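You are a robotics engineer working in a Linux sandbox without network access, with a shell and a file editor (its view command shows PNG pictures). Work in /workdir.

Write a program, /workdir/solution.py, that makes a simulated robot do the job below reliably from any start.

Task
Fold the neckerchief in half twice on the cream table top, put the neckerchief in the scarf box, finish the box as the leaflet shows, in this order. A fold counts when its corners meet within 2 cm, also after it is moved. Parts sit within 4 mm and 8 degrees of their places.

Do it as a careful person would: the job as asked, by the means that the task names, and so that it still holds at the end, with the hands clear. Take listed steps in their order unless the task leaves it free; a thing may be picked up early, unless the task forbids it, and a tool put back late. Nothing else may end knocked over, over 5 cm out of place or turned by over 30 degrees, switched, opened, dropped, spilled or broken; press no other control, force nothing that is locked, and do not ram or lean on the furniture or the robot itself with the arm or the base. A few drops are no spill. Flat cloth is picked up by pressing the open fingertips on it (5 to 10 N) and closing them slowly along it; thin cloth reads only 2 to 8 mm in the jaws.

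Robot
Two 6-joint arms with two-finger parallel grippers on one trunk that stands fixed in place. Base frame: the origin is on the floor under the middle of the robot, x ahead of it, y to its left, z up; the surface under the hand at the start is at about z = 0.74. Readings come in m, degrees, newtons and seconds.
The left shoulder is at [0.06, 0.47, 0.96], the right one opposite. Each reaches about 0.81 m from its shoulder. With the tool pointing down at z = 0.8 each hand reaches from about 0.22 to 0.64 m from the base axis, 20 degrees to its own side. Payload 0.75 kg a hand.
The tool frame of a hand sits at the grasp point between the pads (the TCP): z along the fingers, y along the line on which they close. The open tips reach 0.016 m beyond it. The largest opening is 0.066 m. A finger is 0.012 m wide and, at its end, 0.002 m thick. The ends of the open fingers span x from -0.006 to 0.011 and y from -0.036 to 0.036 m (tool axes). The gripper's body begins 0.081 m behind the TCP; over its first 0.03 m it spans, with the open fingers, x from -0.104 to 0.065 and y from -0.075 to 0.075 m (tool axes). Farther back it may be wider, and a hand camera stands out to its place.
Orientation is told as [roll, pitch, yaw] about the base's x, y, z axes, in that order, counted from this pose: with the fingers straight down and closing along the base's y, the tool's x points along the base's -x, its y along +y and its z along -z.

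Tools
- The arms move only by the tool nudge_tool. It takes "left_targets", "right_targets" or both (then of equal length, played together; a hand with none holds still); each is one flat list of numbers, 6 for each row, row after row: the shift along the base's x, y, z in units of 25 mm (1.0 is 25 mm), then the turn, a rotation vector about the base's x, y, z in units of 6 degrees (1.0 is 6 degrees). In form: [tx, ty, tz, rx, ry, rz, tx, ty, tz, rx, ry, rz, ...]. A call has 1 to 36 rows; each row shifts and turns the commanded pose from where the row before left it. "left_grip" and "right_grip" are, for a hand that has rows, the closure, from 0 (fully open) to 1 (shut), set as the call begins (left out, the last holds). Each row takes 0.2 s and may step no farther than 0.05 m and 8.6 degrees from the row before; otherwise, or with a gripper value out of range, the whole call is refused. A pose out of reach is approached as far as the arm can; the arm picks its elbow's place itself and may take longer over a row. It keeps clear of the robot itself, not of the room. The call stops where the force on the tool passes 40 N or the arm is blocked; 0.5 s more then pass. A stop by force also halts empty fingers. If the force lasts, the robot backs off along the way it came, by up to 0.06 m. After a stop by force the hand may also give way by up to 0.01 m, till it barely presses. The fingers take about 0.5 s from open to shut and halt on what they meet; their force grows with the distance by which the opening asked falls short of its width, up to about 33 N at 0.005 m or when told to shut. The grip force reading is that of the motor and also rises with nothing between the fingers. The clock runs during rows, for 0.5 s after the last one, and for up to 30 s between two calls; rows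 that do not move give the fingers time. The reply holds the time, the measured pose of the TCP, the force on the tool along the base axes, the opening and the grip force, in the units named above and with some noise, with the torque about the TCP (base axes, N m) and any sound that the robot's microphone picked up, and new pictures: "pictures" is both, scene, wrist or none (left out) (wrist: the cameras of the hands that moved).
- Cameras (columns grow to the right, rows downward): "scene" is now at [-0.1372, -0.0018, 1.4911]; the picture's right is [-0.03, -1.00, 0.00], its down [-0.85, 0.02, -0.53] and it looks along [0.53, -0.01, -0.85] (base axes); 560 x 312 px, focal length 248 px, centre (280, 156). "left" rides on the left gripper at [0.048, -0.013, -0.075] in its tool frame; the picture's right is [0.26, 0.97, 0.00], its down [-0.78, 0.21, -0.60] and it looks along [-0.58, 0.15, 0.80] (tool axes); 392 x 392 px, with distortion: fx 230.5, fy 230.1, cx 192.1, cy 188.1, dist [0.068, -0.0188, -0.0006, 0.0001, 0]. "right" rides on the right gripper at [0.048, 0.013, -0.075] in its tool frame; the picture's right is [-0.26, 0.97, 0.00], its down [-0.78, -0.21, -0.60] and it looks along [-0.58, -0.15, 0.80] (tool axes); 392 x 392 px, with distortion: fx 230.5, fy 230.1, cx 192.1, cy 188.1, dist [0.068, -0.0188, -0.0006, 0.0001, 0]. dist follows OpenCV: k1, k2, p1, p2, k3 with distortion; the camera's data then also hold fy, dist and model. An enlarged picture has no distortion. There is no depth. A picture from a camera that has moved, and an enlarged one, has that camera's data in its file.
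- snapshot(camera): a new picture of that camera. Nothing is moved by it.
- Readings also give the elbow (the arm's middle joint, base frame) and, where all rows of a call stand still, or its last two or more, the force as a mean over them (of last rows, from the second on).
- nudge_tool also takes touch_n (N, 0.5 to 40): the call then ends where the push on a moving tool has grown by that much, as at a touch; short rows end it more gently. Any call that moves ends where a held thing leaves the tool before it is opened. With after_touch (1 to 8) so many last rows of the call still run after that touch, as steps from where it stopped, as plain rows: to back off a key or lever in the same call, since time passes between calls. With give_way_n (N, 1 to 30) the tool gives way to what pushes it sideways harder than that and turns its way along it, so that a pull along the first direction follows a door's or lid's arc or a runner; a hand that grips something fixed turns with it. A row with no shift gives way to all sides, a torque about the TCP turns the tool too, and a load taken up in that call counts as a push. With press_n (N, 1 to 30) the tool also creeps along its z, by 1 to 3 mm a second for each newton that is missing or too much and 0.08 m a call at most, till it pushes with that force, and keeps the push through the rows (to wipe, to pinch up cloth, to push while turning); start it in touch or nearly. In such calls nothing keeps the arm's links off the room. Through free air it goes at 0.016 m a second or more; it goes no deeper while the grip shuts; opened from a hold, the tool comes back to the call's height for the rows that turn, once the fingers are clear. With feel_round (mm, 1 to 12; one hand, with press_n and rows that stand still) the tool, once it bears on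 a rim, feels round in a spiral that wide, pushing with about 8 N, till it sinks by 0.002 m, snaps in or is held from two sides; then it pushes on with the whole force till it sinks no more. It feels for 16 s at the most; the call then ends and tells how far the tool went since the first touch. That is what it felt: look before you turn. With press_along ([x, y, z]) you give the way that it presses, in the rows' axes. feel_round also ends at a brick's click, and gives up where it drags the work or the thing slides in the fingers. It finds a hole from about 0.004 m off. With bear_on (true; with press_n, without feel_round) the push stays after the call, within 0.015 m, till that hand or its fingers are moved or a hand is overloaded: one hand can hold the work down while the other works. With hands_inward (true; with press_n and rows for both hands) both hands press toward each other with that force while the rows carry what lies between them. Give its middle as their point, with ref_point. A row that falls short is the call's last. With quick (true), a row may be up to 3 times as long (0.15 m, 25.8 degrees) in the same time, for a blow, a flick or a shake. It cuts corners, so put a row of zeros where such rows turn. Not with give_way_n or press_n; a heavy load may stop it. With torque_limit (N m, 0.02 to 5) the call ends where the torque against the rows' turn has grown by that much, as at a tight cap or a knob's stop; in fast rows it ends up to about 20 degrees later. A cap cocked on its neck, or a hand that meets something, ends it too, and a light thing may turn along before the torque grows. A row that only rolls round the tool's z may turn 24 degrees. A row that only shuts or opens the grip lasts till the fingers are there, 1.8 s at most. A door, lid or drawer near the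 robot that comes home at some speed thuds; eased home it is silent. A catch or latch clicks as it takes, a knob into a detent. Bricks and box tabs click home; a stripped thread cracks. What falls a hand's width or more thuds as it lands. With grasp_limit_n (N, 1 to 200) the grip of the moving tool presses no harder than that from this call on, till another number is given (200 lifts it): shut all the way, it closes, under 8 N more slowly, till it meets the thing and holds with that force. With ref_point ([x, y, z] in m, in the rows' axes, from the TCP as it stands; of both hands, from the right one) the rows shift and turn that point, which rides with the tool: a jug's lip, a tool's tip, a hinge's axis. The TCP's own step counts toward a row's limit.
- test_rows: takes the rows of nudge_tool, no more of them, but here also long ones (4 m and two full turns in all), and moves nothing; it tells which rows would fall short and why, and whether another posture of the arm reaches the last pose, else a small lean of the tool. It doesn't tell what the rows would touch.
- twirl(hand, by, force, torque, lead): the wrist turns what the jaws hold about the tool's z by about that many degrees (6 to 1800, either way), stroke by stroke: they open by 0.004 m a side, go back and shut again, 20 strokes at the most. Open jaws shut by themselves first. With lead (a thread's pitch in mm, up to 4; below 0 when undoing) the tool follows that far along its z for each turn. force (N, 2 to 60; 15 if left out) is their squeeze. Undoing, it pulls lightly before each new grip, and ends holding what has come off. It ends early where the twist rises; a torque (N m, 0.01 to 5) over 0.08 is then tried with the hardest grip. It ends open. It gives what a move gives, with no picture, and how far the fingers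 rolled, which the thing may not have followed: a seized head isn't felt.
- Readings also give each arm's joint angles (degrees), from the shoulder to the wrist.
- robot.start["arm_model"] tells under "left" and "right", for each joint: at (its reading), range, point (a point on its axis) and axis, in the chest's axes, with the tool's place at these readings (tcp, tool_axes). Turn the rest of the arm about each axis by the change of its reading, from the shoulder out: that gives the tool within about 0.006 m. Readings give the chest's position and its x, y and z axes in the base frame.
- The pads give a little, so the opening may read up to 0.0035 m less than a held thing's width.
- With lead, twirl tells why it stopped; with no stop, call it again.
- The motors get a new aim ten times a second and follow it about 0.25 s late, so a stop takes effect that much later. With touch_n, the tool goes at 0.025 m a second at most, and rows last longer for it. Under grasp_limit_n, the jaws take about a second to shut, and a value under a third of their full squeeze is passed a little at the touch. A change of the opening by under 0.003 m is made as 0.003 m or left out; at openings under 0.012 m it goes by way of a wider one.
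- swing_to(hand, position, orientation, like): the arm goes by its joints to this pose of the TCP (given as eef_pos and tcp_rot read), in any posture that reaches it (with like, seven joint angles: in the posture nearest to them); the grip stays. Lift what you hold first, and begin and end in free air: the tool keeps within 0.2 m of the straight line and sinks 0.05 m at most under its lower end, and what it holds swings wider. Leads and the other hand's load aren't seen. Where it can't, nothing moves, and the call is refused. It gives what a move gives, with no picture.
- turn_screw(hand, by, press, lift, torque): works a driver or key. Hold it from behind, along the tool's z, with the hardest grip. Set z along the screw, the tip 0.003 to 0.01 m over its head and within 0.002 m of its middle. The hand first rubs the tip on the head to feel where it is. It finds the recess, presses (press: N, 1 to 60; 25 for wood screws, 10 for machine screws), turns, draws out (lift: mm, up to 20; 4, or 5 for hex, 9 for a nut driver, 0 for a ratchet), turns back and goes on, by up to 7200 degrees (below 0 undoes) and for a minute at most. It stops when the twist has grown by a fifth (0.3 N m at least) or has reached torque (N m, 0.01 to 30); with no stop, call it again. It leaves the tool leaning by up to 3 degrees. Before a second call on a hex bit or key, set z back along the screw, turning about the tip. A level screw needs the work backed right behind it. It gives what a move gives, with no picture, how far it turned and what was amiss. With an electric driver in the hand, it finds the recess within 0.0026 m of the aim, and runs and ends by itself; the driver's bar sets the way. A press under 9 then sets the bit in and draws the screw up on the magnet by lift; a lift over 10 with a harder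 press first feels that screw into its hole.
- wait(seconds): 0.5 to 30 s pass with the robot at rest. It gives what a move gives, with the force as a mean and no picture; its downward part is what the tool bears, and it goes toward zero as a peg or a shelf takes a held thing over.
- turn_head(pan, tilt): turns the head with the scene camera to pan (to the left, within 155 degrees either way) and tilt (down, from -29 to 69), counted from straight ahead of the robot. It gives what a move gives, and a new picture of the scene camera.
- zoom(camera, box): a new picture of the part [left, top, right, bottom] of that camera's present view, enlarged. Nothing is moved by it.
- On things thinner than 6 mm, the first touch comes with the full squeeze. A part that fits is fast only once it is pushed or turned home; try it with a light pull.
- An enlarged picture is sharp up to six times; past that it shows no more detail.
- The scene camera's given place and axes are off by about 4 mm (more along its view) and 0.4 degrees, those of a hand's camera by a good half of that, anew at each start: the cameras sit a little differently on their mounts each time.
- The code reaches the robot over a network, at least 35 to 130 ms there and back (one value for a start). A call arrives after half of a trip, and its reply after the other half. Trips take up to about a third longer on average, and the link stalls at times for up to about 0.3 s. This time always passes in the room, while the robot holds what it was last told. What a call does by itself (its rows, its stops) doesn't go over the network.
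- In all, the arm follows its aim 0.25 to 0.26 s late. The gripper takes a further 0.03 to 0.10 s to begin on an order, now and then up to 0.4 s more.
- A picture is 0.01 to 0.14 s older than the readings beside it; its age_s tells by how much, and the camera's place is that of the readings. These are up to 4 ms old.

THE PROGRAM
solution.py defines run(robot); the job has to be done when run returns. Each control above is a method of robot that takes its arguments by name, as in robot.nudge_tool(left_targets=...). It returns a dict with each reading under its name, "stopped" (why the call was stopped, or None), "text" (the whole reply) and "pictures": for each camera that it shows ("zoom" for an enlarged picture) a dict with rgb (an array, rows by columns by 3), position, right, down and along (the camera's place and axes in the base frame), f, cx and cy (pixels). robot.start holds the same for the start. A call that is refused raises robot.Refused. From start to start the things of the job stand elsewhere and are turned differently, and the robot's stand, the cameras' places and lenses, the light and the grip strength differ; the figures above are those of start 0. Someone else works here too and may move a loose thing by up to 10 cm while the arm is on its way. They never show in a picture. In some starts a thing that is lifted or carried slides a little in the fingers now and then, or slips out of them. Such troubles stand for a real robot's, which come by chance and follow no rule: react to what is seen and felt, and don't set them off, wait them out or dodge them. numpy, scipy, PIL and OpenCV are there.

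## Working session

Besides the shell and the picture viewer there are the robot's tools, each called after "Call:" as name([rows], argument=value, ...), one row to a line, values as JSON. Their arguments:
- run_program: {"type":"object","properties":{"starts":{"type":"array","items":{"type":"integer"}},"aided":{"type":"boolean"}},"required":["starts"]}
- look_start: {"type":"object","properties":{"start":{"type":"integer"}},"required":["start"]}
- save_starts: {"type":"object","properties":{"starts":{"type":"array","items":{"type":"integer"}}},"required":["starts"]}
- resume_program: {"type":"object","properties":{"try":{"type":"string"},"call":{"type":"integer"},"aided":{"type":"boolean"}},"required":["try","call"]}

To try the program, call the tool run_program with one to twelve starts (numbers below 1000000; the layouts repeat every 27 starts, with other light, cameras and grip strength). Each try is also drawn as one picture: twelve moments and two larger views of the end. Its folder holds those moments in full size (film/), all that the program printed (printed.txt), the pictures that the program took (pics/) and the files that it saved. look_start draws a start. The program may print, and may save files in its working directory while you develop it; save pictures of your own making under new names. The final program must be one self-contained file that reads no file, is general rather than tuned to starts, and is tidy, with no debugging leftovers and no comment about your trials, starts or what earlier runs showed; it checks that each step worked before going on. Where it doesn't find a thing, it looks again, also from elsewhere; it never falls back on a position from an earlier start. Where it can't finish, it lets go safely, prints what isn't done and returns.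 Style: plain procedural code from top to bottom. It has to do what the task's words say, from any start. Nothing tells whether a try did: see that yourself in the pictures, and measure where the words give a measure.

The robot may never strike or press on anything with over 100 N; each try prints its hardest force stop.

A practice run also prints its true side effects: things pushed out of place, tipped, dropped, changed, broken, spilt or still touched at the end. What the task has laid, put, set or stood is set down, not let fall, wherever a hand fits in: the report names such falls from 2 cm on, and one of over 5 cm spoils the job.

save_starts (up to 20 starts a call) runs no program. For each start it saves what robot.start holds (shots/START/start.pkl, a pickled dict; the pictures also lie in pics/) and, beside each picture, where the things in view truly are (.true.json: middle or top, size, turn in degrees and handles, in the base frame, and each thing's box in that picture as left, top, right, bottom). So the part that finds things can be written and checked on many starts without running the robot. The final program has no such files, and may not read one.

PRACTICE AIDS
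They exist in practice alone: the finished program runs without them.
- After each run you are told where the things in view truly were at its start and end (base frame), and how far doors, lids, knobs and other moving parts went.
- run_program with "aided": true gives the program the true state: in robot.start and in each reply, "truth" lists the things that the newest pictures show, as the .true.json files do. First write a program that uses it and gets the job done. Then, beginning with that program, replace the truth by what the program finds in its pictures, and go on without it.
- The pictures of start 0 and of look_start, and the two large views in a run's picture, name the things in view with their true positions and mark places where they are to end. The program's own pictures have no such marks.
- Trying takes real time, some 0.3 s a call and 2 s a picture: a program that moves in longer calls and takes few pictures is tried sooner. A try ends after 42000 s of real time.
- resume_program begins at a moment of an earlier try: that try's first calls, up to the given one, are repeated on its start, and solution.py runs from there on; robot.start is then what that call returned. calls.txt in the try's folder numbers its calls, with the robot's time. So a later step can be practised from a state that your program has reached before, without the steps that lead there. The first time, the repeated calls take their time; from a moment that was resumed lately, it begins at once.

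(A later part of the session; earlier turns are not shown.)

```bash
cd /workdir; cat dev/p6_print.py dev/p7_cloth.py
```

```text
# ---------------------------------------------------------------- reading the neckerchief's print

CLOTH = 0.39                                # length of a side
LYING = 0.002                               # height of the cloth's upper face on the table
CELL = 0.002


def ink_of_print(u, v):
    """The print at the distances u and v from two edges: 1 is white, 0 red and -1 blue."""
    inside = np.minimum(np.minimum(u, CLOTH - u), np.minimum(v, CLOTH - v))
    i, j = np.round((u - CLOTH / 2) / 0.03), np.round((v - CLOTH / 2) / 0.03)
    off = abs(u - CLOTH / 2 - 0.03 * i) + abs(v - CLOTH / 2 - 0.03 * j)
    dots = np.where((i + j) % 2, off < 0.008, 0.6 * (off < 0.0035)) * (inside > 0.06)
    return dots + (abs(inside - 0.0172) < 0.0033) - 1.0 * (abs(inside - 0.0455) < 0.0055)


def soft_print(blur):
    """The blurred print, one cell a millimetre."""
    if ("print", blur) not in W:
        u, v = (np.mgrid[:round(CLOTH * 1000), :round(CLOTH * 1000)] + 0.5) / 1000
        W["print", blur] = cv2.GaussianBlur(ink_of_print(u, v).astype(np.float32), (0, 0), blur * 1000)
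    return W["print", blur]


def cloth_plan(view, low, high, height=LYING, cell=CELL):
    """The inks that a picture shows between two corners of the table, redrawn from above."""
    fine, seen = plan_of(view, low, np.asarray(high) + 1e-6, height, cell / 2)
    red, blue, light = colour(view, fine, 0.5)
    if view["camera"] != "scene":           # the black fingers hide what is behind them
        seen &= cv2.dilate(((light < -1.1) & (red < 0.3) & (blue < 0.3)).astype(np.uint8), np.ones((5, 5))) == 0
    ink = np.clip((0.8 - red) / 0.6, 0, 1) * np.clip((0.28 - blue) / 0.08, -1, 1)
    rows, columns = np.array(ink.shape) // 2 * 2
    ink, red, seen, dark = (cv2.resize(part[:rows, :columns].astype(np.float32), (columns // 2, rows // 2), interpolation=cv2.INTER_AREA)
                            for part in (ink * seen, cloth_red(view, fine) & seen, seen, light < -0.9))
    return {"ink": ink, "red": red > 0.5, "seen": seen > 0.9, "dark": dark, "low": np.asarray(low) + cell / 4, "cell": cell}


def plan_at(plan, points, blur):
    """The blurred ink at these points of the table, and how well they are seen."""
    if blur not in plan:
        plan[blur] = [cv2.GaussianBlur(plan[part].astype(np.float32), (0, 0), blur / plan["cell"]) for part in ("ink", "seen")]
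    return [map_coordinates(part, ((points - plan["low"]) / plan["cell"]).T, order=1) for part in plan[blur]]


def print_misses(plan, sheet, uv, blur):
    """How the plan differs from the print at the cloth points uv, laid out by sheet = (corner, way of u, way of v)."""
    ink, seen = plan_at(plan, on_sheet(sheet, uv), blur)
    due = map_coordinates(soft_print(blur + 0.0003), uv.T * 1000 - 0.5, order=1, mode="nearest")
    return (ink - seen * due) / max(np.linalg.norm(seen * due), 1e-3) + (seen.mean() < 0.4) / np.sqrt(len(uv))


def on_sheet(sheet, uv):
    return sheet[0] + np.asarray(uv, float) @ sheet[1:]


def patch(u_range, v_range):
    return np.mgrid[u_range[0]:u_range[1]:0.0025, v_range[0]:v_range[1]:0.0025].reshape(2, -1).T


def fit_print(plan, sheet, uv, blurs=(0.003, 0.0015)):
    """Shifts, turns and shears the sheet till its print matches the plan at uv; gives it with what is left over."""
    middle = uv.mean(0)

    def laid(x):
        ways = np.array([heading(x[2]) * x[4], heading(x[3]) * x[5]])
        return np.vstack([x[:2] - middle @ ways, ways])
    x = guess = np.r_[on_sheet(sheet, middle), bearing(sheet[1]), bearing(sheet[2]), 1.0, 1.0]
    for blur in blurs:
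        x = least_squares(lambda x: np.r_[print_misses(plan, laid(x), uv, blur), (x - guess) * [12, 12, 0.008, 0.008, 2, 2]], x,
                          x_scale=[1e-3, 1e-3, 1.0, 1.0, 0.02, 0.02], max_nfev=12).x
    return laid(x), float((print_misses(plan, laid(x), uv, blurs[-1]) ** 2).sum())


CORNER_PATCH = patch((0.006, 0.085), (0.006, 0.085))


def find_corners(plan, limit=0.5):
    """The cloth's corners that lie flat and in sight, clearest first: (sheet, how badly the print matches)."""
    ink = cv2.GaussianBlur(plan["ink"], (0, 0), 0.002 / plan["cell"])
    reach = int(0.1 / plan["cell"])
    grid = np.stack(np.mgrid[-reach:reach + 1, -reach:reach + 1], -1) * plan["cell"]
    halves = {1: [], -1: []}
    for angle in range(0, 360, 6):
        for side, misses in halves.items():
            u, v = grid @ heading(angle), grid @ heading(angle + 90 * side)
            used = ((v > 0.005) & (v < np.minimum(u, 0.062)) & (u < 0.085)).astype(np.float32)
            due = used * map_coordinates(soft_print(0.0023), [u * 1000, v * 1000], order=1, mode="nearest")
            misses.append(1 + (cv2.filter2D(ink * ink, -1, used) - 2 * cv2.filter2D(ink, -1, due)) / (due ** 2).sum())
    first, second = np.array(halves[1]), np.array(halves[-1])
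    both = np.array([first + np.roll(second, -k, 0) + 0.02 * abs(k - 15) for k in range(12, 19)])
    best = both.min((0, 1)) / 2
    fits = []
    while best.min() < limit + 0.25 and len(fits) < 8:
        i, j = np.unravel_index(best.argmin(), best.shape)
        k, angle = np.unravel_index(both[:, :, i, j].argmin(), both.shape[:2])
        sheet = np.array([plan["low"] + plan["cell"] * np.array([i, j]), heading(6 * angle), heading(6 * (angle + 12 + k))])
        fits.append(fit_print(plan, sheet, CORNER_PATCH))
        cv2.circle(best, (int(j), int(i)), int(0.035 / plan["cell"]), 9.0, -1)
    corners = []
    for sheet, miss in sorted(fits, key=lambda fit: fit[1]):
        if miss < limit and abs(sheet[1] @ sheet[2]) < 0.42 and all(dist(sheet[0], other[0]) > 0.025 for other, _ in corners):
            corners.append((sheet, miss))
    return corners


NODES = np.linspace(0.03, CLOTH - 0.03, 7)  # the print is followed from node to node


def node_patch(node):
    return patch(*np.clip(NODES[list(node), None] + [-0.045, 0.045], [0.006, 0.08], [CLOTH - 0.08, CLOTH - 0.006]))


def follow_print(plan, corner):
    """How the cloth lies as far as its print can be followed from a corner: a sheet for each node (i, j)."""
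    sheets, waiting, tried = {}, [(0.0, (0, 0), corner)], []
    while waiting:
        waiting.sort(key=lambda entry: -entry[0])
        _, node, guess = waiting.pop()
        if node in sheets or tried.count(node) > 1:
            continue
        tried.append(node)
        sheet, miss = fit_print(plan, guess, node_patch(node), (0.004, 0.002))
        uv = NODES[list(node)]
        if miss < 0.3 and dist(on_sheet(sheet, uv), on_sheet(guess, uv)) < 0.01 and abs(sheet[1] @ sheet[2]) < 0.45:
            sheets[node] = sheet
            waiting += [(miss, (node[0] + i, node[1] + j), sheet) for i, j in ((1, 0), (0, 1), (-1, 0), (0, -1))
                        if 0 <= node[0] + i < len(NODES) and 0 <= node[1] + j < len(NODES)]
    return sheets


def flipped(sheet):
    return sheet[[0, 2, 1]]


def follow_edge(plan, sheet):
    """How the border lies as far as it can be followed from a corner along its first edge: (length, sheet)."""
    found = [(0.04, sheet)]
    for u in np.arange(0.06, 0.33, 0.02):
        fit, miss = fit_print(plan, found[-1][1], patch((u - 0.03, u + 0.03), (0.006, 0.056)), (0.004, 0.002))
        if miss < 0.25 and dist(on_sheet(fit, (u, 0.02)), on_sheet(found[-1][1], (u, 0.02))) < 0.012:
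            found.append((u, np.array([on_sheet(fit, (u, 0)) - u * unit(fit[1]), unit(fit[1]), fit[2]])))
        elif u > found[-1][0] + 0.07:
            break
    return found[1:]


def flat_part(plan, corners):
    """The largest part of the cloth that can be followed from one of its corners."""
    best = {}
    for corner in corners:
        if all(dist(on_sheet(sheet, NODES[list(node)]), corner[0]) > 0.06 for node, sheet in best.items()):
            best = max(best, follow_print(plan, corner), key=len)
    return best


def by_edges(sheets):
    """The same sheets four times, told from each edge in turn; the next edge begins where this one ends."""
    edges = [sheets]
    for _ in range(3):
        edges.append({(j, len(NODES) - 1 - i): np.array([on_sheet(sheet, (CLOTH, 0)), sheet[2], -sheet[1]])
                      for (i, j), sheet in edges[-1].items()})
    return edges


def cloth_middle():
    """The y on which the cloth is spread: between box and lid, and as nearly ahead of the robot as can be."""
    return W["cloth middle"]


def see_cloth():
    """The plan of the table's middle, from the head camera."""
    low, high = np.array([0.2, cloth_middle() - 0.3]), np.array([0.68, cloth_middle() + 0.3])
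    view = look_at([above((x, y), 0.0) for x in (low[0] + 0.02, high[0]) for y in (low[1], high[1])], 0.0)
    plan = cloth_plan(view, low, high)
    plan["view"] = view  # DEV
    return plan


def cloth_outline(plan):
    """The outline of the largest piece of cloth in the plan, as cells and as a filled mask."""
    filled = np.zeros(plan["red"].shape, np.uint8)
    closed = cv2.morphologyEx(plan["red"].astype(np.uint8), cv2.MORPH_CLOSE, np.ones((5, 5)))
    outlines = cv2.findContours(closed, cv2.RETR_EXTERNAL, cv2.CHAIN_APPROX_NONE)[0]
    if not outlines or max(map(cv2.contourArea, outlines)) * plan["cell"] ** 2 < 0.002:
        raise Trouble("the neckerchief is not in sight")
    outline = max(outlines, key=cv2.contourArea)
    return outline[:, 0, ::-1], cv2.drawContours(filled, [outline], -1, 1, -1)


def edge_spots(plan, way):
    """Places where the white stripe runs along the cloth's outline, farthest in this way first: (xy, way of the stripe)."""
    filled = cloth_outline(plan)[1]
    depth = cv2.distanceTransform(filled, cv2.DIST_L2, 5) * plan["cell"]
    cells = np.argwhere((depth > 0.011) & (depth < 0.021))
    white = np.maximum(plan["ink"], 0) * (depth > 0.004)
    steps = np.linspace(-0.022, 0.022, 12)[:, None] / plan["cell"]
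    ways = COMPASS[:18]
    lines = [np.moveaxis(cells[:, None] + steps * along, -1, 0) for along in ways]
    stripe = np.array([map_coordinates(white, line, order=1).mean(1) for line in lines])
    on_cloth = np.array([np.minimum(map_coordinates(depth, line, order=1).min(1) / 0.006, 1) for line in lines])
    scores = 0.05 * np.minimum(stripe / 0.6, 1) + 0.03 * on_cloth + cells @ way * plan["cell"]
    spots = []
    for k in np.argsort(-scores.max(0)):
        xy = plan["low"] + cells[k] * plan["cell"]
        if len(spots) < 8 and all(dist(xy, other) > 0.03 for other, _ in spots):
            spots.append((xy, ways[scores[:, k].argmax()]))
    return spots


# ---------------------------------------------------------------- holding the cloth

CLOTH_SQUEEZE = 7
PINCH_SPAN = 0.045
CORNER_HOLD = np.array([0.031, 0.015])      # along the edge on which the jaws close, and in from it


def holds_cloth(*hands):
    return all(opening(hand) > 0.0012 for hand in hands)


def pinch_choice(hand, xy, way, wish=None):
    """(cost, yaw, lean) of the easiest pinch at xy that closes along `way`; the cost is infinite if there is none."""
    best = (np.inf, 0.0, 0.0)
    out, blocks = outward(hand, xy), np.vstack([[PLATE], carton_blocks("box"), carton_blocks("lid")])
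    for yaw in (out + wrap(bearing(way) + side - out) for side in (90, -90)):
        ahead = 1 if abs(yaw - out) < 90 else -1
        for lean in np.array([0, 6, 12, -8, 18, 24, -16, 30, 36]) * ahead:
            T = tool_pose(above(xy, 0.0), yaw, lean)
            if clearance(gripper_points(T, PINCH_SPAN), blocks) > 0.008 and reaches(hand, T, shifted(T, UP * 0.08)):
                best = min(best, (abs(lean) / 15 + abs(yaw - (out if wish is None else wish)) / 90, yaw, lean))
                break
    return best


def hover(spots, aside=0.0):
    """Brings the open hands over their spots (xy, yaw, lean), each from its own side, and has their cameras look."""
    goals = {hand: tool_pose(above(xy, 0.075), yaw, lean) for hand, (xy, yaw, lean) in spots.items()}
    if aside:
        swing({hand: shifted(T, [0, aside * SIDE[hand], 0.03]) for hand, T in goals.items()})
    swing(goals, grips={hand: JAWS for hand in spots}, rest=2, pictures="wrist")


def close_look(hand, plan, xy):
    """Where the hand's picture shows the bit of cloth that the plan has at xy; None if it is no longer there."""
    view = hand_view(hand)
    close = cloth_plan(view, xy - 0.12, xy + 0.12)
    points = xy + patch((-0.09, 0.09), (-0.09, 0.09))
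    points = points[np.linalg.norm(points - xy, axis=1) < 0.09]
    shift = np.zeros(2)
    for blur in (0.005, 0.002):
        due = plan_at(plan, points, blur)[0]

        def misses(shift):
            ink, seen = plan_at(close, points + shift, blur)
            return (ink - seen * due) / max(np.linalg.norm(seen * due), 1e-3)
        shift = least_squares(lambda shift: np.r_[misses(shift), 10 * shift], shift, x_scale=1e-3, max_nfev=12).x
    note("close look", hand, shift * 1000, "%.2f" % (misses(shift) ** 2).sum())
    dump("close_" + hand, (view, plan["view"], xy))
    return xy + shift if (misses(shift) ** 2).sum() < 0.6 and np.linalg.norm(shift) < 0.012 else None


def come_down(goals, span):
    """Lowers the hands to their goals in steps that never go back up, so that the joints' friction keeps its way."""
    for attempt in range(3):
        glide({hand: [shifted(T, UP * 0.04)] for hand, T in goals.items()}, step=0.02, grips=span if isinstance(span, dict) else dict.fromkeys(goals, span))
        for room in (0.029, 0.021, 0.015, 0.01, 0.006, 0.003):
            glide({hand: [shifted(T, UP * min(room, pose(hand)[2, 3] - T[2, 3] - 0.0015))] for hand, T in goals.items()}, step=0.015)
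        note("down", [(pose(hand) - T)[:3, 3] * 1000 for hand, T in goals.items()])
        if all(abs((pose(hand) - T)[:2, 3] @ T[:2, 1]) < 0.002 for hand, T in goals.items()):
            break


def press_on(spots, high=0.0, span=PINCH_SPAN, force=7):
    """Presses the open fingertips evenly on the cloth at each spot (xy, yaw, lean)."""
    come_down({hand: tool_pose(above(xy, 0.002 + high), yaw, lean) for hand, (xy, yaw, lean) in spots.items()}, span)
    still(spots, 8, press_n=force, press_along=[0, 0, -1])
    level = {hand: np.r_[0, 0, 0, np.cross(UP, pose(hand)[:3, 1]) * pose(hand)[2, 1]] for hand in spots}
    nudge({hand: [row] + [np.zeros(6)] * 3 for hand, row in level.items()}, press_n=force, press_along=[0, 0, -1])
    note("pressed", [(tips(hand) - above(spots[hand][0], 0)) * 1000 for hand in spots])
    peek("pressed", spots)


def gather(hands, force=7):
    """Shuts the pressing fingers slowly."""
    still(hands, 10, {hand: 0 for hand in hands}, press_n=force, press_along=[0, 0, -1], grasp_limit_n=CLOTH_SQUEEZE)
    stuck = [hand for hand in hands if opening(hand) > 0.0055]
    if stuck:
        note("stuck", [opening(hand) for hand in hands])
        still(stuck, 5, dict.fromkeys(stuck, 0), press_n=force, grasp_limit_n=CLOTH_SQUEEZE + 2)
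    note("pinched", [(hand, opening(hand)) for hand in hands])
    peek("pinched", hands)


def pinch(spots, high=0.0, span=PINCH_SPAN, force=7):
    """Pinches the cloth at each spot (xy, yaw, lean) and lifts a little; tells whether the hands have it."""
    press_on(spots, high, span, force)
    gather(list(spots), force)
    lift(spots, 0.04)
    note("lifted", [opening(hand) for hand in spots])
    return holds_cloth(*spots) and all(opening(hand) < 0.007 for hand in spots)


def leaning_poses(hand, points):
    """Tool poses for (x, y, height, yaw) of the fingertips, leaning outward as far as the reach asks for."""
    leans = [0]
    for *xy, height, yaw in points:
        out = outward(hand, xy)             # the motors' aim lies above and beyond the sagging hand
        poses = ((lean, tool_pose(above(xy, height), yaw, lean, out)) for lean in range(max(leans[-1] - 8, 0), 110, 4))
        leans.append(next((lean for lean, T in poses if reaches(hand, T, shifted(T, np.r_[0.012 * heading(out), 0.025]), margin=5)), None))
        if leans[-1] is None:
            raise Trouble(f"the {hand} arm cannot carry the cloth to {np.round([*xy, height], 2)}")
    leans, steps = np.array(leans[1:]), np.arange(len(points))
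    leans = (leans - 6 * abs(steps[:, None] - steps)).max(1)
    leans = np.convolve(np.pad(leans, 1, "edge"), [0.25, 0.5, 0.25], "valid")
    return [tool_pose(above(xy, height), yaw, lean, outward(hand, xy)) for (*xy, height, yaw), lean in zip(points, leans)]


def haul(paths, brisk=False, **options):
    """Takes the fingertips through (x, y, height, yaw); tells whether the cloth is still in them."""
    points = {hand: [np.r_[tips(hand) - UP * W["table"], yaw_of(hand)]] for hand in paths}
    for goals in zip(*paths.values()):
        count = int(max(max(dist(points[hand][-1][:3], goal[:3]) / 0.03, abs(points[hand][-1][3] - goal[3]) / 6)
                        for hand, goal in zip(paths, goals))) + 1
        for hand, goal in zip(paths, goals):
            points[hand] += list(np.linspace(points[hand][-1], goal, count + 1)[1:])
    for hand, way in points.items():        # the wrist does not roll all the way round
        for point in way[1:]:
            point[3] = np.clip(point[3], outward(hand, point) - 160, outward(hand, point) + 160)
    poses = {hand: leaning_poses(hand, way[1:]) for hand, way in points.items()}
    if brisk:
        glide({hand: way[::-3][::-1] for hand, way in poses.items()}, 0.125, quick=True, **options)
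    else:
        glide(poses, 0.046, **options)
    note("haul", [((tips(hand) - above(way[-1], way[-1][2])) * 1000).round() for hand, way in points.items()], [opening(hand) for hand in paths])
    return holds_cloth(*paths) and all(dist(tips(hand), above(way[-1], way[-1][2])) < 0.05 for hand, way in points.items())


def haul_both(path, half, yaws, **options):
    """Takes both hands, `half` to either side of the cloth's middle line, through (x, height)."""
    return haul({hand: [(x, cloth_middle() + SIDE[hand] * half, height, yaws[hand]) for x, height in path] for hand in HANDS},
                **options)


def let_go(*hands):
    """Opens the hands and draws them back from the cloth."""
    still(hands, 3, dict.fromkeys(hands, 0.035))
    glide({hand: [shifted(pose(hand), -0.07 * pose(hand)[:3, 2])] for hand in hands}, step=0.015)


def put_down():
    """Lays what the hands still hold of the cloth on the middle of the table, and parks them."""
    holding = [hand for hand in HANDS if holds_cloth(hand) and opening(hand) < 0.015 and tips(hand)[2] > W["table"] + 0.05]
    for hand in HANDS:
        if hand not in holding and tips(hand)[2] < W["table"] + 0.06:
            still([hand], 3, {hand: max(opening(hand), 0.035)})
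    park(*(hand for hand in HANDS if hand not in holding))
    if holding:
        half = min(dist(tips("left"), tips("right")) / 2, 0.15) if len(holding) == 2 else 0.05
        try:
            haul({hand: [(x, cloth_middle() + SIDE[hand] * half, height, np.clip(yaw_of(hand), -135, 135))
                         for x, height in ((0.36, np.clip(tips(hand)[2] - W["table"], 0.15, 0.3)), (0.46, 0.04))] for hand in holding})
        finally:
            let_go(*holding)
            park(*holding)


# ---------------------------------------------------------------- spreading the cloth

def corner_grip(hand, plan, sheet):
    """The pinch (xy, yaw, lean) at a flat corner, along whichever edge suits the hand better, and the sheet along that edge."""
    choices = []
    for way in (sheet, flipped(sheet)):
        cost, yaw, lean = pinch_choice(hand, on_sheet(way, CORNER_HOLD), way[1])
        choices.append((cost + 4 * (print_misses(plan, way, patch((0.006, 0.065), (0.006, 0.03)), 0.002) ** 2).sum(), yaw, lean, way))
    cost, yaw, lean, way = min(choices, key=lambda choice: choice[0])
    return (on_sheet(way, CORNER_HOLD), yaw, lean) if cost < np.inf else None, way


def edge_grips(hand, plan, way):
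    """Pinches (xy, yaw, lean) that the hand can make on the cloth's edge, farthest in this way first."""
    spots = [(xy, *pinch_choice(hand, xy, along)) for xy, along in edge_spots(plan, way)]
    return [(xy, yaw, lean) for xy, cost, yaw, lean in spots if cost < 2.8]


def take_tip(hand, way):
    """Pinches the corner that trails the hanging cloth in this way. Gives where it lay, or None."""
    for attempt in range(3):
        park(hand)
        plan = see_cloth()
        outline = plan["low"] + cloth_outline(plan)[0] * plan["cell"]
        last = (outline @ way).max()
        corners = [sheet for sheet, _ in find_corners(plan, 0.42) if sheet[0] @ way > last - 0.04]
        spot, sheet = corner_grip(hand, plan, corners[0]) if corners and attempt == 0 else (None, None)
        if spot is not None:
            hover({hand: spot})
            xy = close_look(hand, plan, spot[0])
            spot = spot if xy is None else (xy, *spot[1:])
        else:
            spots = [spot for spot in edge_grips(hand, plan, way) if spot[0] @ way > last - 0.08]
            if not spots:
                return None
            spot = spots[attempt // 2 % len(spots)]
            hover({hand: spot})
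        dump("tip", (plan["view"], corners, spot))
        note("tip", hand, len(corners), spot)
        if pinch({hand: spot}):
            return spot[0]
    return None


def hang_by_two_corners(attempt):
    """From any heap: gets a corner into each hand, two that are neighbours. Gives the hands' yaws, or None.

    Hung from a point of its edge, the cloth ends in a corner; hung from that point and that corner, in the next one.
    """
    y = cloth_middle()
    spots = edge_grips("left", see_cloth(), heading(125))
    if not spots:
        return None
    hover({"left": spots[attempt % len(spots)]})
    if not pinch({"left": spots[attempt % len(spots)]}, 0.005):
        return None
    end = np.array([0.54, y + 0.21] if attempt % 2 else [0.62, y + 0.25])
    if not haul({"left": [(*tips("left")[:2], 0.3, yaw_of("left")), (0.27, -0.06, 0.55, -66)]}, rest=4):
        return None
    if not haul({"left": [(0.3, -0.035, 0.53, -60), (*end, 0.08, -25)]}, rest=1):
        return None
    way = unit([0.27, -0.06] - end)
    tip = take_tip("right", way)
    if tip is None:
        return None
    mark("PC")
    half = 0.47 * (dist(end, tip) + 0.02)
    yaws = {"left": -45, "right": yaw_of("right") + 90 - bearing(-way)}
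    if not haul_both([(0.42, 0.2), (0.25 + ahead(), 0.42)], half, yaws, rest=4) or not haul_both([(0.29 + ahead(), 0.35), (0.58, 0.08)], half, yaws):
        return None
    haul({"left": [(*tips("left")[:2], 0.04, yaws["left"])]})
    let_go("left")
    tip = take_tip("left", heading(180))
    if tip is None or not holds_cloth("right"):
        return None
    return {"left": yaw_of("left") + 90 - bearing(tips("left") - tips("right")), "right": yaws["right"]}


def pull_taut(most):
    """Takes the hands apart up to this distance, but gives way as soon as the cloth holds them back. Gives half the distance."""
    def apart(step):
        nudge({hand: [[0, SIDE[hand] * step / 2, 0, 0, 0, 0], np.zeros(6)] for hand in HANDS})
        return tips("left")[1] - tips("right")[1]
    widths = [apart(0.012)]
    while widths[-1] < most - 0.008 and len(widths) < 9:
        widths.append(apart(0.012))
        if widths[-1] - widths[-2] < 0.006:
            widths.append(apart(-0.026))
            break
    note("taut", np.array(widths) * 1000)
    return widths[-1] / 2


SPREAD_LAY = [(0.26, 0.372), (0.5, 0.33), (0.71, 0.26), (0.87, 0.17), (0.96, 0.08)]     # share of the way and height


def lay_flat(half, yaws, toward):
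    """Lets the cloth hang from two points of one edge and lays it out briskly, toward the robot or away from it.

    The cloth has to trail on the side on which it leaves the fingers, or the held hem ends rolled over.
    """
    near = 0.265 + ahead()
    far = min(shoulder("left")[0] + np.sqrt(0.7 ** 2 - (shoulder("left")[1] + abs(cloth_middle()) - half) ** 2), near + 0.39)
    start, end = (far, near) if toward else (near - 0.02, far)
    if haul_both([(start, 0.42), (start, 0.398)], half, yaws, rest=6):
        oc("hang1")
        mark("hang1")
        path = [(start + share * (end - start), height) for share, height in SPREAD_LAY] + [(end, 0.018 if toward else 0.035)]
        if haul_both(path, half, yaws, brisk=True, rest=2):
            let_go(*HANDS)
```

```bash
cd /workdir; cat dev/p7b_fold.py dev/p7c_job.py dev/m_t.py dev/mock.py dev/x_util.py
```

```text
# ---------------------------------------------------------------- folding

MIDDLE_HOLD = np.array([CLOTH / 2, 0.014])
MIDDLE_PATCHES = [patch((CLOTH / 2 - half, CLOTH / 2 + half), (0.006, depth)) for half, depth in ((0.06, 0.15), (0.09, 0.18), (0.045, 0.21))]


def ahead():
    """How much farther off than usual the table begins."""
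    return max(W["near"] - 0.222, 0.0)


def edge_middle(plan, edge):
    """The sheet at the middle of an edge, set along it by the dots and by the stripe's length from the corners."""
    sheet, stripe = edge[3, 0], 0.0172
    middle = on_sheet(sheet, (CLOTH / 2, stripe))
    fits = [fit_print(plan, sheet, uv) for uv in MIDDLE_PATCHES]
    shifts = [0.0] + [(on_sheet(fit, (CLOTH / 2, stripe)) - middle) @ sheet[1] for fit, miss in fits if miss < 0.15]
    for first, way in ((0, 1), (6, -1)):
        if all((i, 0) in edge for i in range(first, 3, way)):
            points = [on_sheet(edge[i, 0], (NODES[i] - way * (NODES[0] - stripe) * (i == first), stripe)) for i in range(first, 3 + way, way)]
            shifts.append(way * (CLOTH / 2 - stripe - sum(map(dist, points, points[1:]))))
    note("middle", np.array(shifts) * 1000)
    return np.vstack([sheet[0] + np.median(shifts) * sheet[1], sheet[1:]])


def pinch_pair(plan, spots):
    """Both hands pinch their spots (xy, yaw, lean), after a close look."""
    hover(spots)
    seen = {hand: close_look(hand, plan, spot[0]) for hand, spot in spots.items()}
    return all(xy is not None for xy in seen.values()) and pinch({hand: (seen[hand], *spots[hand][1:]) for hand in spots})


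def middle_spots(plan, edges):
    """Pinches (xy, yaw, lean) for both hands at the middles of two opposite edges; None if there are none."""
    choices = []
    for pair in zip(edges, edges[2:] + edges[:2]):
        if all((3, 0) in edge for edge in pair) and pair[0][3, 0][2] @ heading(-90) > 0.6:
            sheets = {hand: edge_middle(plan, edge) for hand, edge in zip(HANDS, pair)}
            spots, total = {}, 0
            for hand, sheet in sheets.items():
                xy = on_sheet(sheet, MIDDLE_HOLD)
                cost, yaw, lean = pinch_choice(hand, xy, sheet[1], bearing(sheet[2]))
                spots[hand], total = (xy, yaw, lean), total + cost
            choices.append((total, spots))
    cost, spots = min(choices, key=lambda choice: choice[0], default=(np.inf, None))
    return spots if cost < 4 else None


def bar_poses(grips, x, y, height, line, rolls, toes=(0, 0)):
    """The hands' poses at the ends of a fold that runs from the right hand to the left one in the direction `line`.

    grips: each hand's distance from the fold's middle and its yaw from `line`.
    rolls: the hands' turns about the fold; toes: their leans toward its middle.
    """
    poses = {}
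    for hand, roll, toe in zip(HANDS, np.broadcast_to(rolls, 2), toes):
        half, yaw = grips[hand]
        point = above(np.array([x, y]) + SIDE[hand] * half * heading(line), height)
        R = turn(np.append(-np.radians(roll) * heading(line), 0)) @ tool_pose(point, line + yaw, -SIDE[hand] * toe, line)[:3, :3]
        poses[hand] = frame(point - TIP * R[:, 2], R)
    return poses


def carry_bar(grips, path, step=0.03, **options):
    """Takes the fold through (x, y, height, line, rolls, toes); tells whether it has got there and is still held."""
    poses = [bar_poses(grips, *point) for point in path]
    glide({hand: [both[hand] for both in poses] for hand in HANDS}, step, **options)
    note("bar", [((pose(hand) - poses[-1][hand])[:3, 3] * 1000).round() for hand in HANDS], [opening(hand) for hand in HANDS])
    return holds_cloth(*HANDS) and all(gap(pose(hand), poses[-1][hand])[0] < 0.04 for hand in HANDS)


def lay_bar(grips, path, tag):
    """Lets the cloth hang still at the path's first point, then lays it down briskly, so that its hems do not tuck under."""
    if not carry_bar(grips, path[:1], rest=8):
        return False
    oc("hang" + tag)
    mark("hang" + tag)
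    return carry_bar(grips, path[1:], 0.125, quick=True, rest=1)


def leave_fold(*hands):
    still(hands, 3, dict.fromkeys(hands, 0.02))
    glide({hand: [shifted(pose(hand), -0.03 * pose(hand)[:3, 2]), shifted(pose(hand), -0.05 * pose(hand)[:3, 2] + 0.04 * UP)]
           for hand in hands}, step=0.012)


FIRST_LAY = [(0.59, 0.185, 95), (0.51, 0.165, 100), (0.435, 0.13, 95), (0.393, 0.09, 78), (0.373, 0.055, 60), (0.361, 0.03, 46),
             (0.355, 0.016, 36)]


def first_fold(plan, spots):
    """Lifts the cloth by the middles of two edges, so that it hangs double, and lays it down toward the robot."""
    if not pinch_pair(plan, spots):
        return False
    left, right = (spots[hand][0] for hand in HANDS)
    middle, line = (left + right) / 2, wrap(bearing(left - right) - 90) + 90
    grips = {hand: (0.182, 180 * round((yaw - line) / 180)) for hand, (_, yaw, _) in spots.items()}
    out, y = ahead(), W["fold line"]
    lay = [(x + out, y, height, 90, roll, (-5, -5)) for x, height, roll in FIRST_LAY]
    if not carry_bar(grips, [(*middle, 0.12, line, 0), (*middle, 0.24, line, 10), (0.48 + out, y, 0.25, 90, 24), (0.55 + out, y, 0.24, 90, 70), lay[0]]):
        return False
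    if not lay_bar(grips, lay, "A"):
        return False
    carry_bar(grips, [(0.32 + out, y, 0.014, 90, 18), (0.262 + out, y, 0.014, 90, 0)], 0.015)
    meet("laidA")
    leave_fold(*HANDS)
    return True


def cloth_ends(plan, start, way):
    """How far the cloth goes on from a point in this way."""
    filled = cloth_outline(plan)[1].astype(np.float32)
    steps = np.arange(0, 0.25, 0.001)
    inside = map_coordinates(filled, ((start + steps[:, None] * unit(way) - plan["low"]) / plan["cell"]).T, order=1)
    return float(steps[np.argmax(np.r_[inside[:-1], 0] < 0.5)])


def edge_step(plan, xy, way):
    """How far from xy, in this way, the upper layer ends (told by its stripe), the lowest one, and the fingers begin."""
    steps = np.arange(-0.035, 0.03, 0.0005)
    points = xy + steps[:, None, None] * way + np.linspace(-0.03, 0.03, 61)[:, None] * [-way[1], way[0]]
    ink, red, dark = (map_coordinates(plan[part].astype(np.float32), np.moveaxis((points - plan["low"]) / plan["cell"], -1, 0), order=1)
                      for part in ("ink", "red", "dark"))
    white = np.clip(ink[:, 18:-18].mean(1) - 0.3, 0, 1) * (abs(steps + 0.0172) < 0.009)
    last = steps[red[:, 18:-18].mean(1) > 0.5].max(initial=steps[0])
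    dark = cv2.connectedComponents((dark > 0.3).astype(np.uint8))[1]
    dark = (dark > 0) & np.isin(dark, dark[-20:])
    fingers = [steps[side.any(1)].min(initial=steps[-1]) for side in np.array_split(dark, 2, 1)]
    return float(white @ steps / max(white.sum(), 1e-6)) + 0.0172, float(last), float(np.mean(fingers))


def pinch_step(plan, xy, out):
    """The right hand pinches both layers at their open edge. On two free layers it would take only the upper one.

    So the leaning tips stand on the strip by which the lower layer juts out, and its ridge lifts the upper one into the pads.
    """
    yaw, aim = bearing(out), 0.009
    lean = next((lean for lean in (30, 34, 38) if reaches("right", tool_pose(above(xy + out * 0.02, 0.0), yaw, lean))), 42)
    hover({"right": (xy, yaw, lean)})
    xy = close_look("right", plan, xy)
    for _ in range(4 * (xy is not None)):
        press_on({"right": (xy + out * aim, yaw, lean)}, 0.005)
        view = hand_view("right")
        top, low, fingers = edge_step(cloth_plan(view, xy - 0.06, xy + 0.06, cell=0.001), xy, out)
        miss = fingers - min((top + low) / 2 - 0.001, top + 0.003)
        dump("step", (view, xy, out))
        note("step", np.array([top, low, fingers, miss]) * 1000)
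        if low - top < 0.003:
            break
        if abs(miss) < 0.0018:
            gather(["right"])
            return holds_cloth("right")
        aim -= np.clip(miss, -0.008, 0.008)
    return False


# Way still to go, height, rolls and toes.
SECOND_LAY = [(0.235, 0.195, 78, (12, 15)), (0.155, 0.17, 82, (12, 15)), (0.08, 0.13, 78, (14, 15)), (0.038, 0.09, (56, 70), (14, 15)),
              (0.018, 0.055, (34, 62), (12, 13)), (0.006, 0.03, (16, 56), (10, 11)), (0.0, 0.018, (6, 50), (10, 10))]


def second_lay(y):
    """The way of a fold that runs away from the robot at y: it is turned aslant, where both hands can roll back, and laid."""
    *end, line = (np.interp(y, (-0.075, -0.045, 0.047), values)
                  for values in ((0.39, 0.387, 0.355), (-0.08, -0.045, 0.025), (123, 130, 137)))
    return [(*(end + way * heading(line - 90)), height, line, rolls, toes) for way, height, rolls, toes in SECOND_LAY]


def second_fold(plan, rim, spine, out):
    """Lifts the doubled cloth by the middles of its open edge and of its fold, and lays it down again."""
    if not pinch_step(plan, rim, out):
        return False
    yaw, aside = bearing(out), 41 + 250 * rim[1]
    grips = {"left": (0.0, 180), "right": (0.0, 180)}
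    glide({"right": [bar_poses(grips, *tips("right")[:2], 0.016, yaw + 180, aside, (0, 8))["right"]]}, step=0.01, rest=1)
    xy = spine + out * 0.011
    lean = next((lean for lean in (0, 4) if reaches("left", tool_pose(above(xy, 0.0), yaw, lean))), 8)
    hover({"left": (xy, yaw, lean)}, 0.1)
    seen = close_look("left", plan, xy)
    press_on({"left": (xy if seen is None else seen, yaw, lean)}, 0.002)
    length = dist(tips("left")[:2], tips("right")[:2])
    gather(["left"])
    note("length", length)
    mark("heldB")
    if not holds_cloth(*HANDS):
        return False
    grips = dict.fromkeys(HANDS, (length / 2, 180))
    middle, lay = (tips("left") + tips("right"))[:2] / 2, second_lay(W["fold line"])
    if not carry_bar(grips, [(*middle, 0.06, yaw + 180, (0, aside), (lean, 8)), (*(middle + [0.005, 0.01]), 0.13, 180, (-5, aside + 10), (4, 8)),
                             (*(middle + [0.02, 0.025]), 0.22, 170, (0, aside + 20), (5, 10)),
                             (*lay[1][:2], 0.23, lay[0][3] + 5, (40, 68), (10, 15)), (*lay[0][:2], 0.22, *lay[0][3:]), lay[0]]):
        return False
    if not lay_bar(grips, lay, "B"):
        return False
    meet("laidB")
    mark("laidB")
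    leave_fold("left")
    return True


# In the box's frame: x, y, height, the way of the fold and the hand's roll.
BOX_WAY = [(0.075, 0.2, 0.06, 135, 45), (0.085, 0.11, 0.075, 135, 45), (0.085, 0.0, 0.07, 135, 45), (0.02, -0.06, 0.06, 115, 35),
           (-0.055, -0.085, 0.045, 100, 15), (-0.106, -0.096, 0.022, 90, 0)]


def draw_into_box():
    """The right hand, which still holds a corner of the square, draws it over the box's wall and round into the compartment.

    The square trails straight behind its corner; the last stretch, across the box, turns it in line with the walls.
    """
    box = flat_frame(W["box"])
    path = [shifted(pose("right"), UP * 0.025)]
    for *xy, height, turned, roll in BOX_WAY:
        xy, turned = apply(box, [*xy, 0])[:2], W["box"][2] + turned
        roll = min(roll, (xy[0] - 0.268) / 0.0014)     # keeps the gripper's body off the robot's own
        path.append(bar_poses({"left": (0, 0), "right": (0, 180)}, *xy, height, turned, roll, (0, 10))["right"])
    for part in (path[:2], path[2:]):
        glide({"right": part}, step=0.015)
        if not holds_cloth("right") or gap(pose("right"), part[-1])[0] > 0.03:
            return False
    still(["right"], 3, {"right": 0.02})
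    lift(["right"], 0.08)
    return True


# ---------------------------------------------------------------- the neckerchief, from the heap into the box

def edge_holds(plan, corner, corners):
    """Where the edge that begins at a flat corner can be pinched: (length from the corner, sheet)."""
    holds = [(CORNER_HOLD[0], corner)] + follow_edge(plan, corner)
    for other in corners:
        way = unit(other[0] - corner[0])
        if 0.3 < dist(other[0], corner[0]) < 0.41 and other[2] @ corner[2] > 0.5 and min(corner[1] @ way, -other[1] @ way) > 0.8:
            return holds + [(CLOTH - CORNER_HOLD[0], np.array([on_sheet(other, (CLOTH, 0)), -other[1], other[2]]))]
    return holds


def edge_pair(plan, corners):
    """Pinches (xy, yaw, lean) for both hands on one edge, as far apart as can be, with the length of edge between them
    and the way in which the cloth lies from it; None if there are none."""
    ways, best = [way for sheet in corners for way in (sheet, flipped(sheet))], (0.17, None)
    for corner in ways:
        holds = edge_holds(plan, corner, ways)
        if holds[-1][0] - holds[0][0] < best[0]:
            continue
        pinches = {hand: [(u, xy, *pinch_choice(hand, xy, sheet[1], wrap(bearing(sheet[1]) - 90, 180)))
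                          for u, sheet in holds for xy in [on_sheet(sheet, (u, CORNER_HOLD[1]))]] for hand in HANDS}
        for u, left, cost, *left_grip in pinches["left"]:
            for v, right, more, *right_grip in pinches["right"]:
                score = abs(u - v) - 0.008 * (cost + more) + 0.03 * (unit(left - right)[1] - 1)
                if score > best[0] and left[1] > right[1] and dist(left, right) > 0.19:
                    best = score, ({"left": (left, *left_grip), "right": (right, *right_grip)}, abs(u - v), corner[2])
    return best[1]


def spread_by_edge(plan, spots, length, inward):
    if pinch_pair(plan, spots):
        line, half = bearing(spots["left"][0] - spots["right"][0]), (length - 0.036) / 2
        yaws = {hand: 180 * round((yaw + 90 - line) / 180) for hand, (_, yaw, _) in spots.items()}
        note("edge pair", length, line, yaws)
        if haul_both([(np.clip(tips("left")[0] / 2 + tips("right")[0] / 2, 0.35, 0.5), 0.2)], half, yaws):
            lay_flat(half, yaws, inward @ heading(line - 90) > 0)


def spread_from_heap(attempt):
    yaws = hang_by_two_corners(attempt)
    if yaws is not None and haul_both([(0.48, 0.15), (0.48, 0.28)], 0.112, yaws):
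        half = pull_taut(0.29)
        if holds_cloth(*HANDS):
            lay_flat(half, yaws, True)


def cloth_astray():
    """Whether much of the cloth lies on the box or the lid, or away from the middle of the table."""
    cartons = np.vstack([carton_blocks(name) for name in SHAPES])
    return len(W["cloth"]) > 0 and np.mean([abs(xy[1] - cloth_middle()) > 0.3 or xy[0] > 0.7 or clearance([above(xy, 0.0)], cartons) < 0
                                            for xy in W["cloth"]]) > 0.3


def fetch_cloth(attempt):
    """Pinches the cloth where it lies, clear of the box's walls, and lifts it to the middle of the table."""
    middle, box = np.median(W["cloth"], axis=0), flat_frame(W["box"])
    hand = "right" if middle[1] < cloth_middle() else "left"
    in_box = np.abs(apply(np.linalg.inv(box), np.c_[W["cloth"], np.zeros(len(W["cloth"]))])[:, :2] - [-0.029, 0]).max(1) < 0.085
    for k in np.argsort(np.linalg.norm(W["cloth"] - middle, axis=1))[attempt % 3:]:
        xy, way = W["cloth"][k], W["box"][2] + 45 * (attempt % 4 // 2) + 90 * (attempt % 2)
        cost, yaw, lean = (0, wrap(way, 180), 0) if in_box[k] and hand == "right" else pinch_choice(hand, xy, heading(way))
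        if cost < 3:
            hover({hand: (xy, yaw, lean)})
            if pinch({hand: (xy, yaw, lean)}, 0.008):
                haul({hand: [(*xy, 0.25, yaw), (*(xy + unit(shoulder(hand)[:2] - xy) * 0.05), 0.42, yaw),
                             (0.36, cloth_middle() + SIDE[hand] * 0.1, 0.4, outward(hand, (0.36, 0)))]})
            return


def read_fold(plan, edges):
    """Of the cloth folded once: the middles of its open edge and of its fold, and the way from the fold to that edge."""
    for edge in edges:
        if (3, 0) in edge and (3, 2) in edge and edge[3, 0][2][0] < -0.9:
            sheet, fold = edge_middle(plan, edge), edge[3, 2]
            inner = on_sheet(fold, (CLOTH / 2, NODES[2]))
            spine = inner + unit(fold[2]) * cloth_ends(plan, inner, fold[2])
            return on_sheet(sheet, (CLOTH / 2, 0)), spine, heading(bearing(sheet[1] * np.sign(sheet[1][1])) - 90)
    return None


def next_step(attempt, done):
    """Looks at the cloth and does what comes next for it. Gives that step's name; `done` lists the earlier ones."""
    def fresh(name):
        return done[-2:] != [name] * 2
    if cloth_astray():
        fetch_cloth(attempt)
        return "fetch"
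    plan = see_cloth()
    corners = [sheet for sheet, _ in find_corners(plan, 0.4)]
    edges = by_edges(flat_part(plan, corners))
    note("NODES", len(corners), len(edges[0]))
    state = true_state(plan)  # DEV
    fold = read_fold(plan, edges) if state == "once" and fresh("second fold") else None
    if fold is not None:
        if second_fold(plan, *fold):
            park("left")
            if true_state(see_cloth()) == "twice":  # DEV
                draw_into_box()
        return "second fold"
    spots = middle_spots(plan, edges) if fresh("first fold") and len(edges[0]) >= (40 if done[-1:] == ["edge"] else 44) else None
    if spots is not None:
        first_fold(plan, spots)
        return "first fold"
    pair = edge_pair(plan, corners) if done[-3:] != ["edge"] * 3 else None
    if pair is not None:
        spread_by_edge(plan, *pair)
        return "edge"
    spread_from_heap(attempt)
    return "heap"


def fold_into_box():
    done = []
    for attempt in range(20):
        try:
            clear_the_table()
            mark("look")
            if cloth_boxed():
                return
            if W["reply"]["time_s"] > OPT["until"]: break  # DEV
            done.append(next_step(attempt, done))
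            note("STEP", done[-1])
        except (Trouble, W["robot"].Refused) as trouble:
            note("TROUBLE", trouble, where())
        put_down()
    raise Trouble("the neckerchief is not folded and in the box")
@guarded
def run(V):
    W['box']=np.array([.388,-.4364,0]); W['fold line']=-.045; W['near']=.21
    note(yaw_of('left'),yaw_of('right'))
    if os.environ.get('T')=='draw': note(draw_into_box())
    put_down(); note('down',tips('left'),tips('right'))
    W['cloth']=np.mgrid[.28:.46:.02,-.53:-.35:.02].reshape(2,-1).T; note(cloth_astray())
    for a in range(4): fetch_cloth(a); note(tips('right')); put_down()
    W['cloth']+=[0,.75]; fetch_cloth(1); note(tips('left')); put_down()
    spread_from_heap(0); put_down()
"""dry run: python3 dev/mock.py mark.pkl  (runs solution.py on an ideal kinematic robot; pictures are stale)"""
import sys,os,pickle,glob; import numpy as np
os.makedirs('/workdir/tmp/mock',exist_ok=True); f=os.path.abspath(sys.argv[1]); os.chdir('/workdir/tmp/mock')
G={}; exec(compile(open('/workdir/solution.py').read(),'solution.py','exec'),G); W=G['W']
s,n=pickle.load(open(f,'rb')); R=G['Rotation']
def pic(v):
    T=v['given']; return dict(rgb=v['rgb'],position=T[:3,3],right=T[:3,0],down=T[:3,1],along=T[:3,2],f=v['f'][0],cx=v['centre'][0],cy=v['centre'][1])
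P=pic(s['overview'])
class Mock:
    class Refused(Exception): pass
    def __init__(m): m.start=dict(s['reply'],pictures={}); m.r=m.start
    def out(m,**p): m.r=dict(m.r,stopped=None,text='',truth=None,pictures=p); return m.r
    def snapshot(m,camera): return m.out(**{camera:P})
    def zoom(m,camera,box): return m.out(zoom=P)
    def wait(m,seconds): return m.out()
    def nudge_tool(m,**k):
        r=m.r=dict(m.r)
        for h in G['HANDS']:
            if h+'_targets' not in k: continue
            rows=np.reshape(k[h+'_targets'],(-1,6)); lim=3 if k.get('quick') else 1
            assert len(rows)<=36 and np.linalg.norm(rows[:,:3],axis=1).max()<=2*lim and np.linalg.norm(rows[:,3:],axis=1).max()<=1.433*lim,('refused',np.abs(rows).max(0))
            q=G['read_joints'](h,r); T=G['chain'](h,q)[0]; T[:3,3]=T[:3,3]; d=np.array(r[h+'_eef_pos'])-T[:3,3]; qs=[q]
            for row in rows:
                T=G['frame'](T[:3,3]+row[:3]*.025,G['turn'](np.radians(6*row[3:]))@T[:3,:3])
                for j in (0,):
                    q2=G['solve_arm'](h,W[h]['base']@T,q,-5)
                if q2 is None: print('MOCK short row',h,T[:3,3]); break
                q=q2; qs.append(q)
            jump=np.degrees(np.abs(np.diff(qs,axis=0))).max(0) if len(qs)>1 else 0
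            if np.max(jump)>25 or len(sys.argv)>2 and np.max(jump)>1: print('MOCK',G['CALLS'][0],h,'rows',len(rows),'q',np.degrees(q).round(),'step',np.round(jump))
            T=G['chain'](h,q)[0]; a=list(r[h+'_joint angles'])
            for i,j in enumerate(G['JOINTS']): a[j]=float(np.degrees(q[i]))
            r[h+'_joint angles']=a; r[h+'_eef_pos']=T[:3,3]+d*0; r[h+'_tcp_rot']=R.from_matrix(T[:3,:3]@G['FINGERS_DOWN']).as_euler('xyz',degrees=True)
            if h+'_grip' in k: r[h+'_grip_width']=max(.066*(1-k[h+'_grip']),.0032)
        return m.out(**({'left':P,'right':P} if k.get('pictures') else {}))
G['MOCK']=True; G['run'](Mock()); L=open('log.txt').read()
print(L[L.index('EXC'):][-600:] if 'EXC' in L else 'ok')
def zone(V, c=(.42, 0), b=.25): V.append(look_at([above(c, 0)], b))
def brief(tag,h,t0):
    r=W['reply']
    note(tag,'dt %.1f'%(r['time_s']-t0),'z %.4f'%tips(h)[2],'tilt %.1f %.1f'%tuple(np.degrees(pose(h)[2,[1,0]])),'fz',r[h+'_ft_force'][2],'w',r[h+'_grip_width'],'F',r[h+'_gripper_force'])
def crop(v): return {'rgb':cv2.resize(v['rgb'][10:290,56:336],(312,312))}
def guarded(f):
    def run(robot):
        V=[]; begin(robot)
        try: f(V)
        except Exception as e:
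            import traceback; note('EXC',' | '.join(l.strip() for l in traceback.format_exc().split('\n') if '~' not in l and '^' not in l)[-420:])
        dump('x',V)
    return run
```

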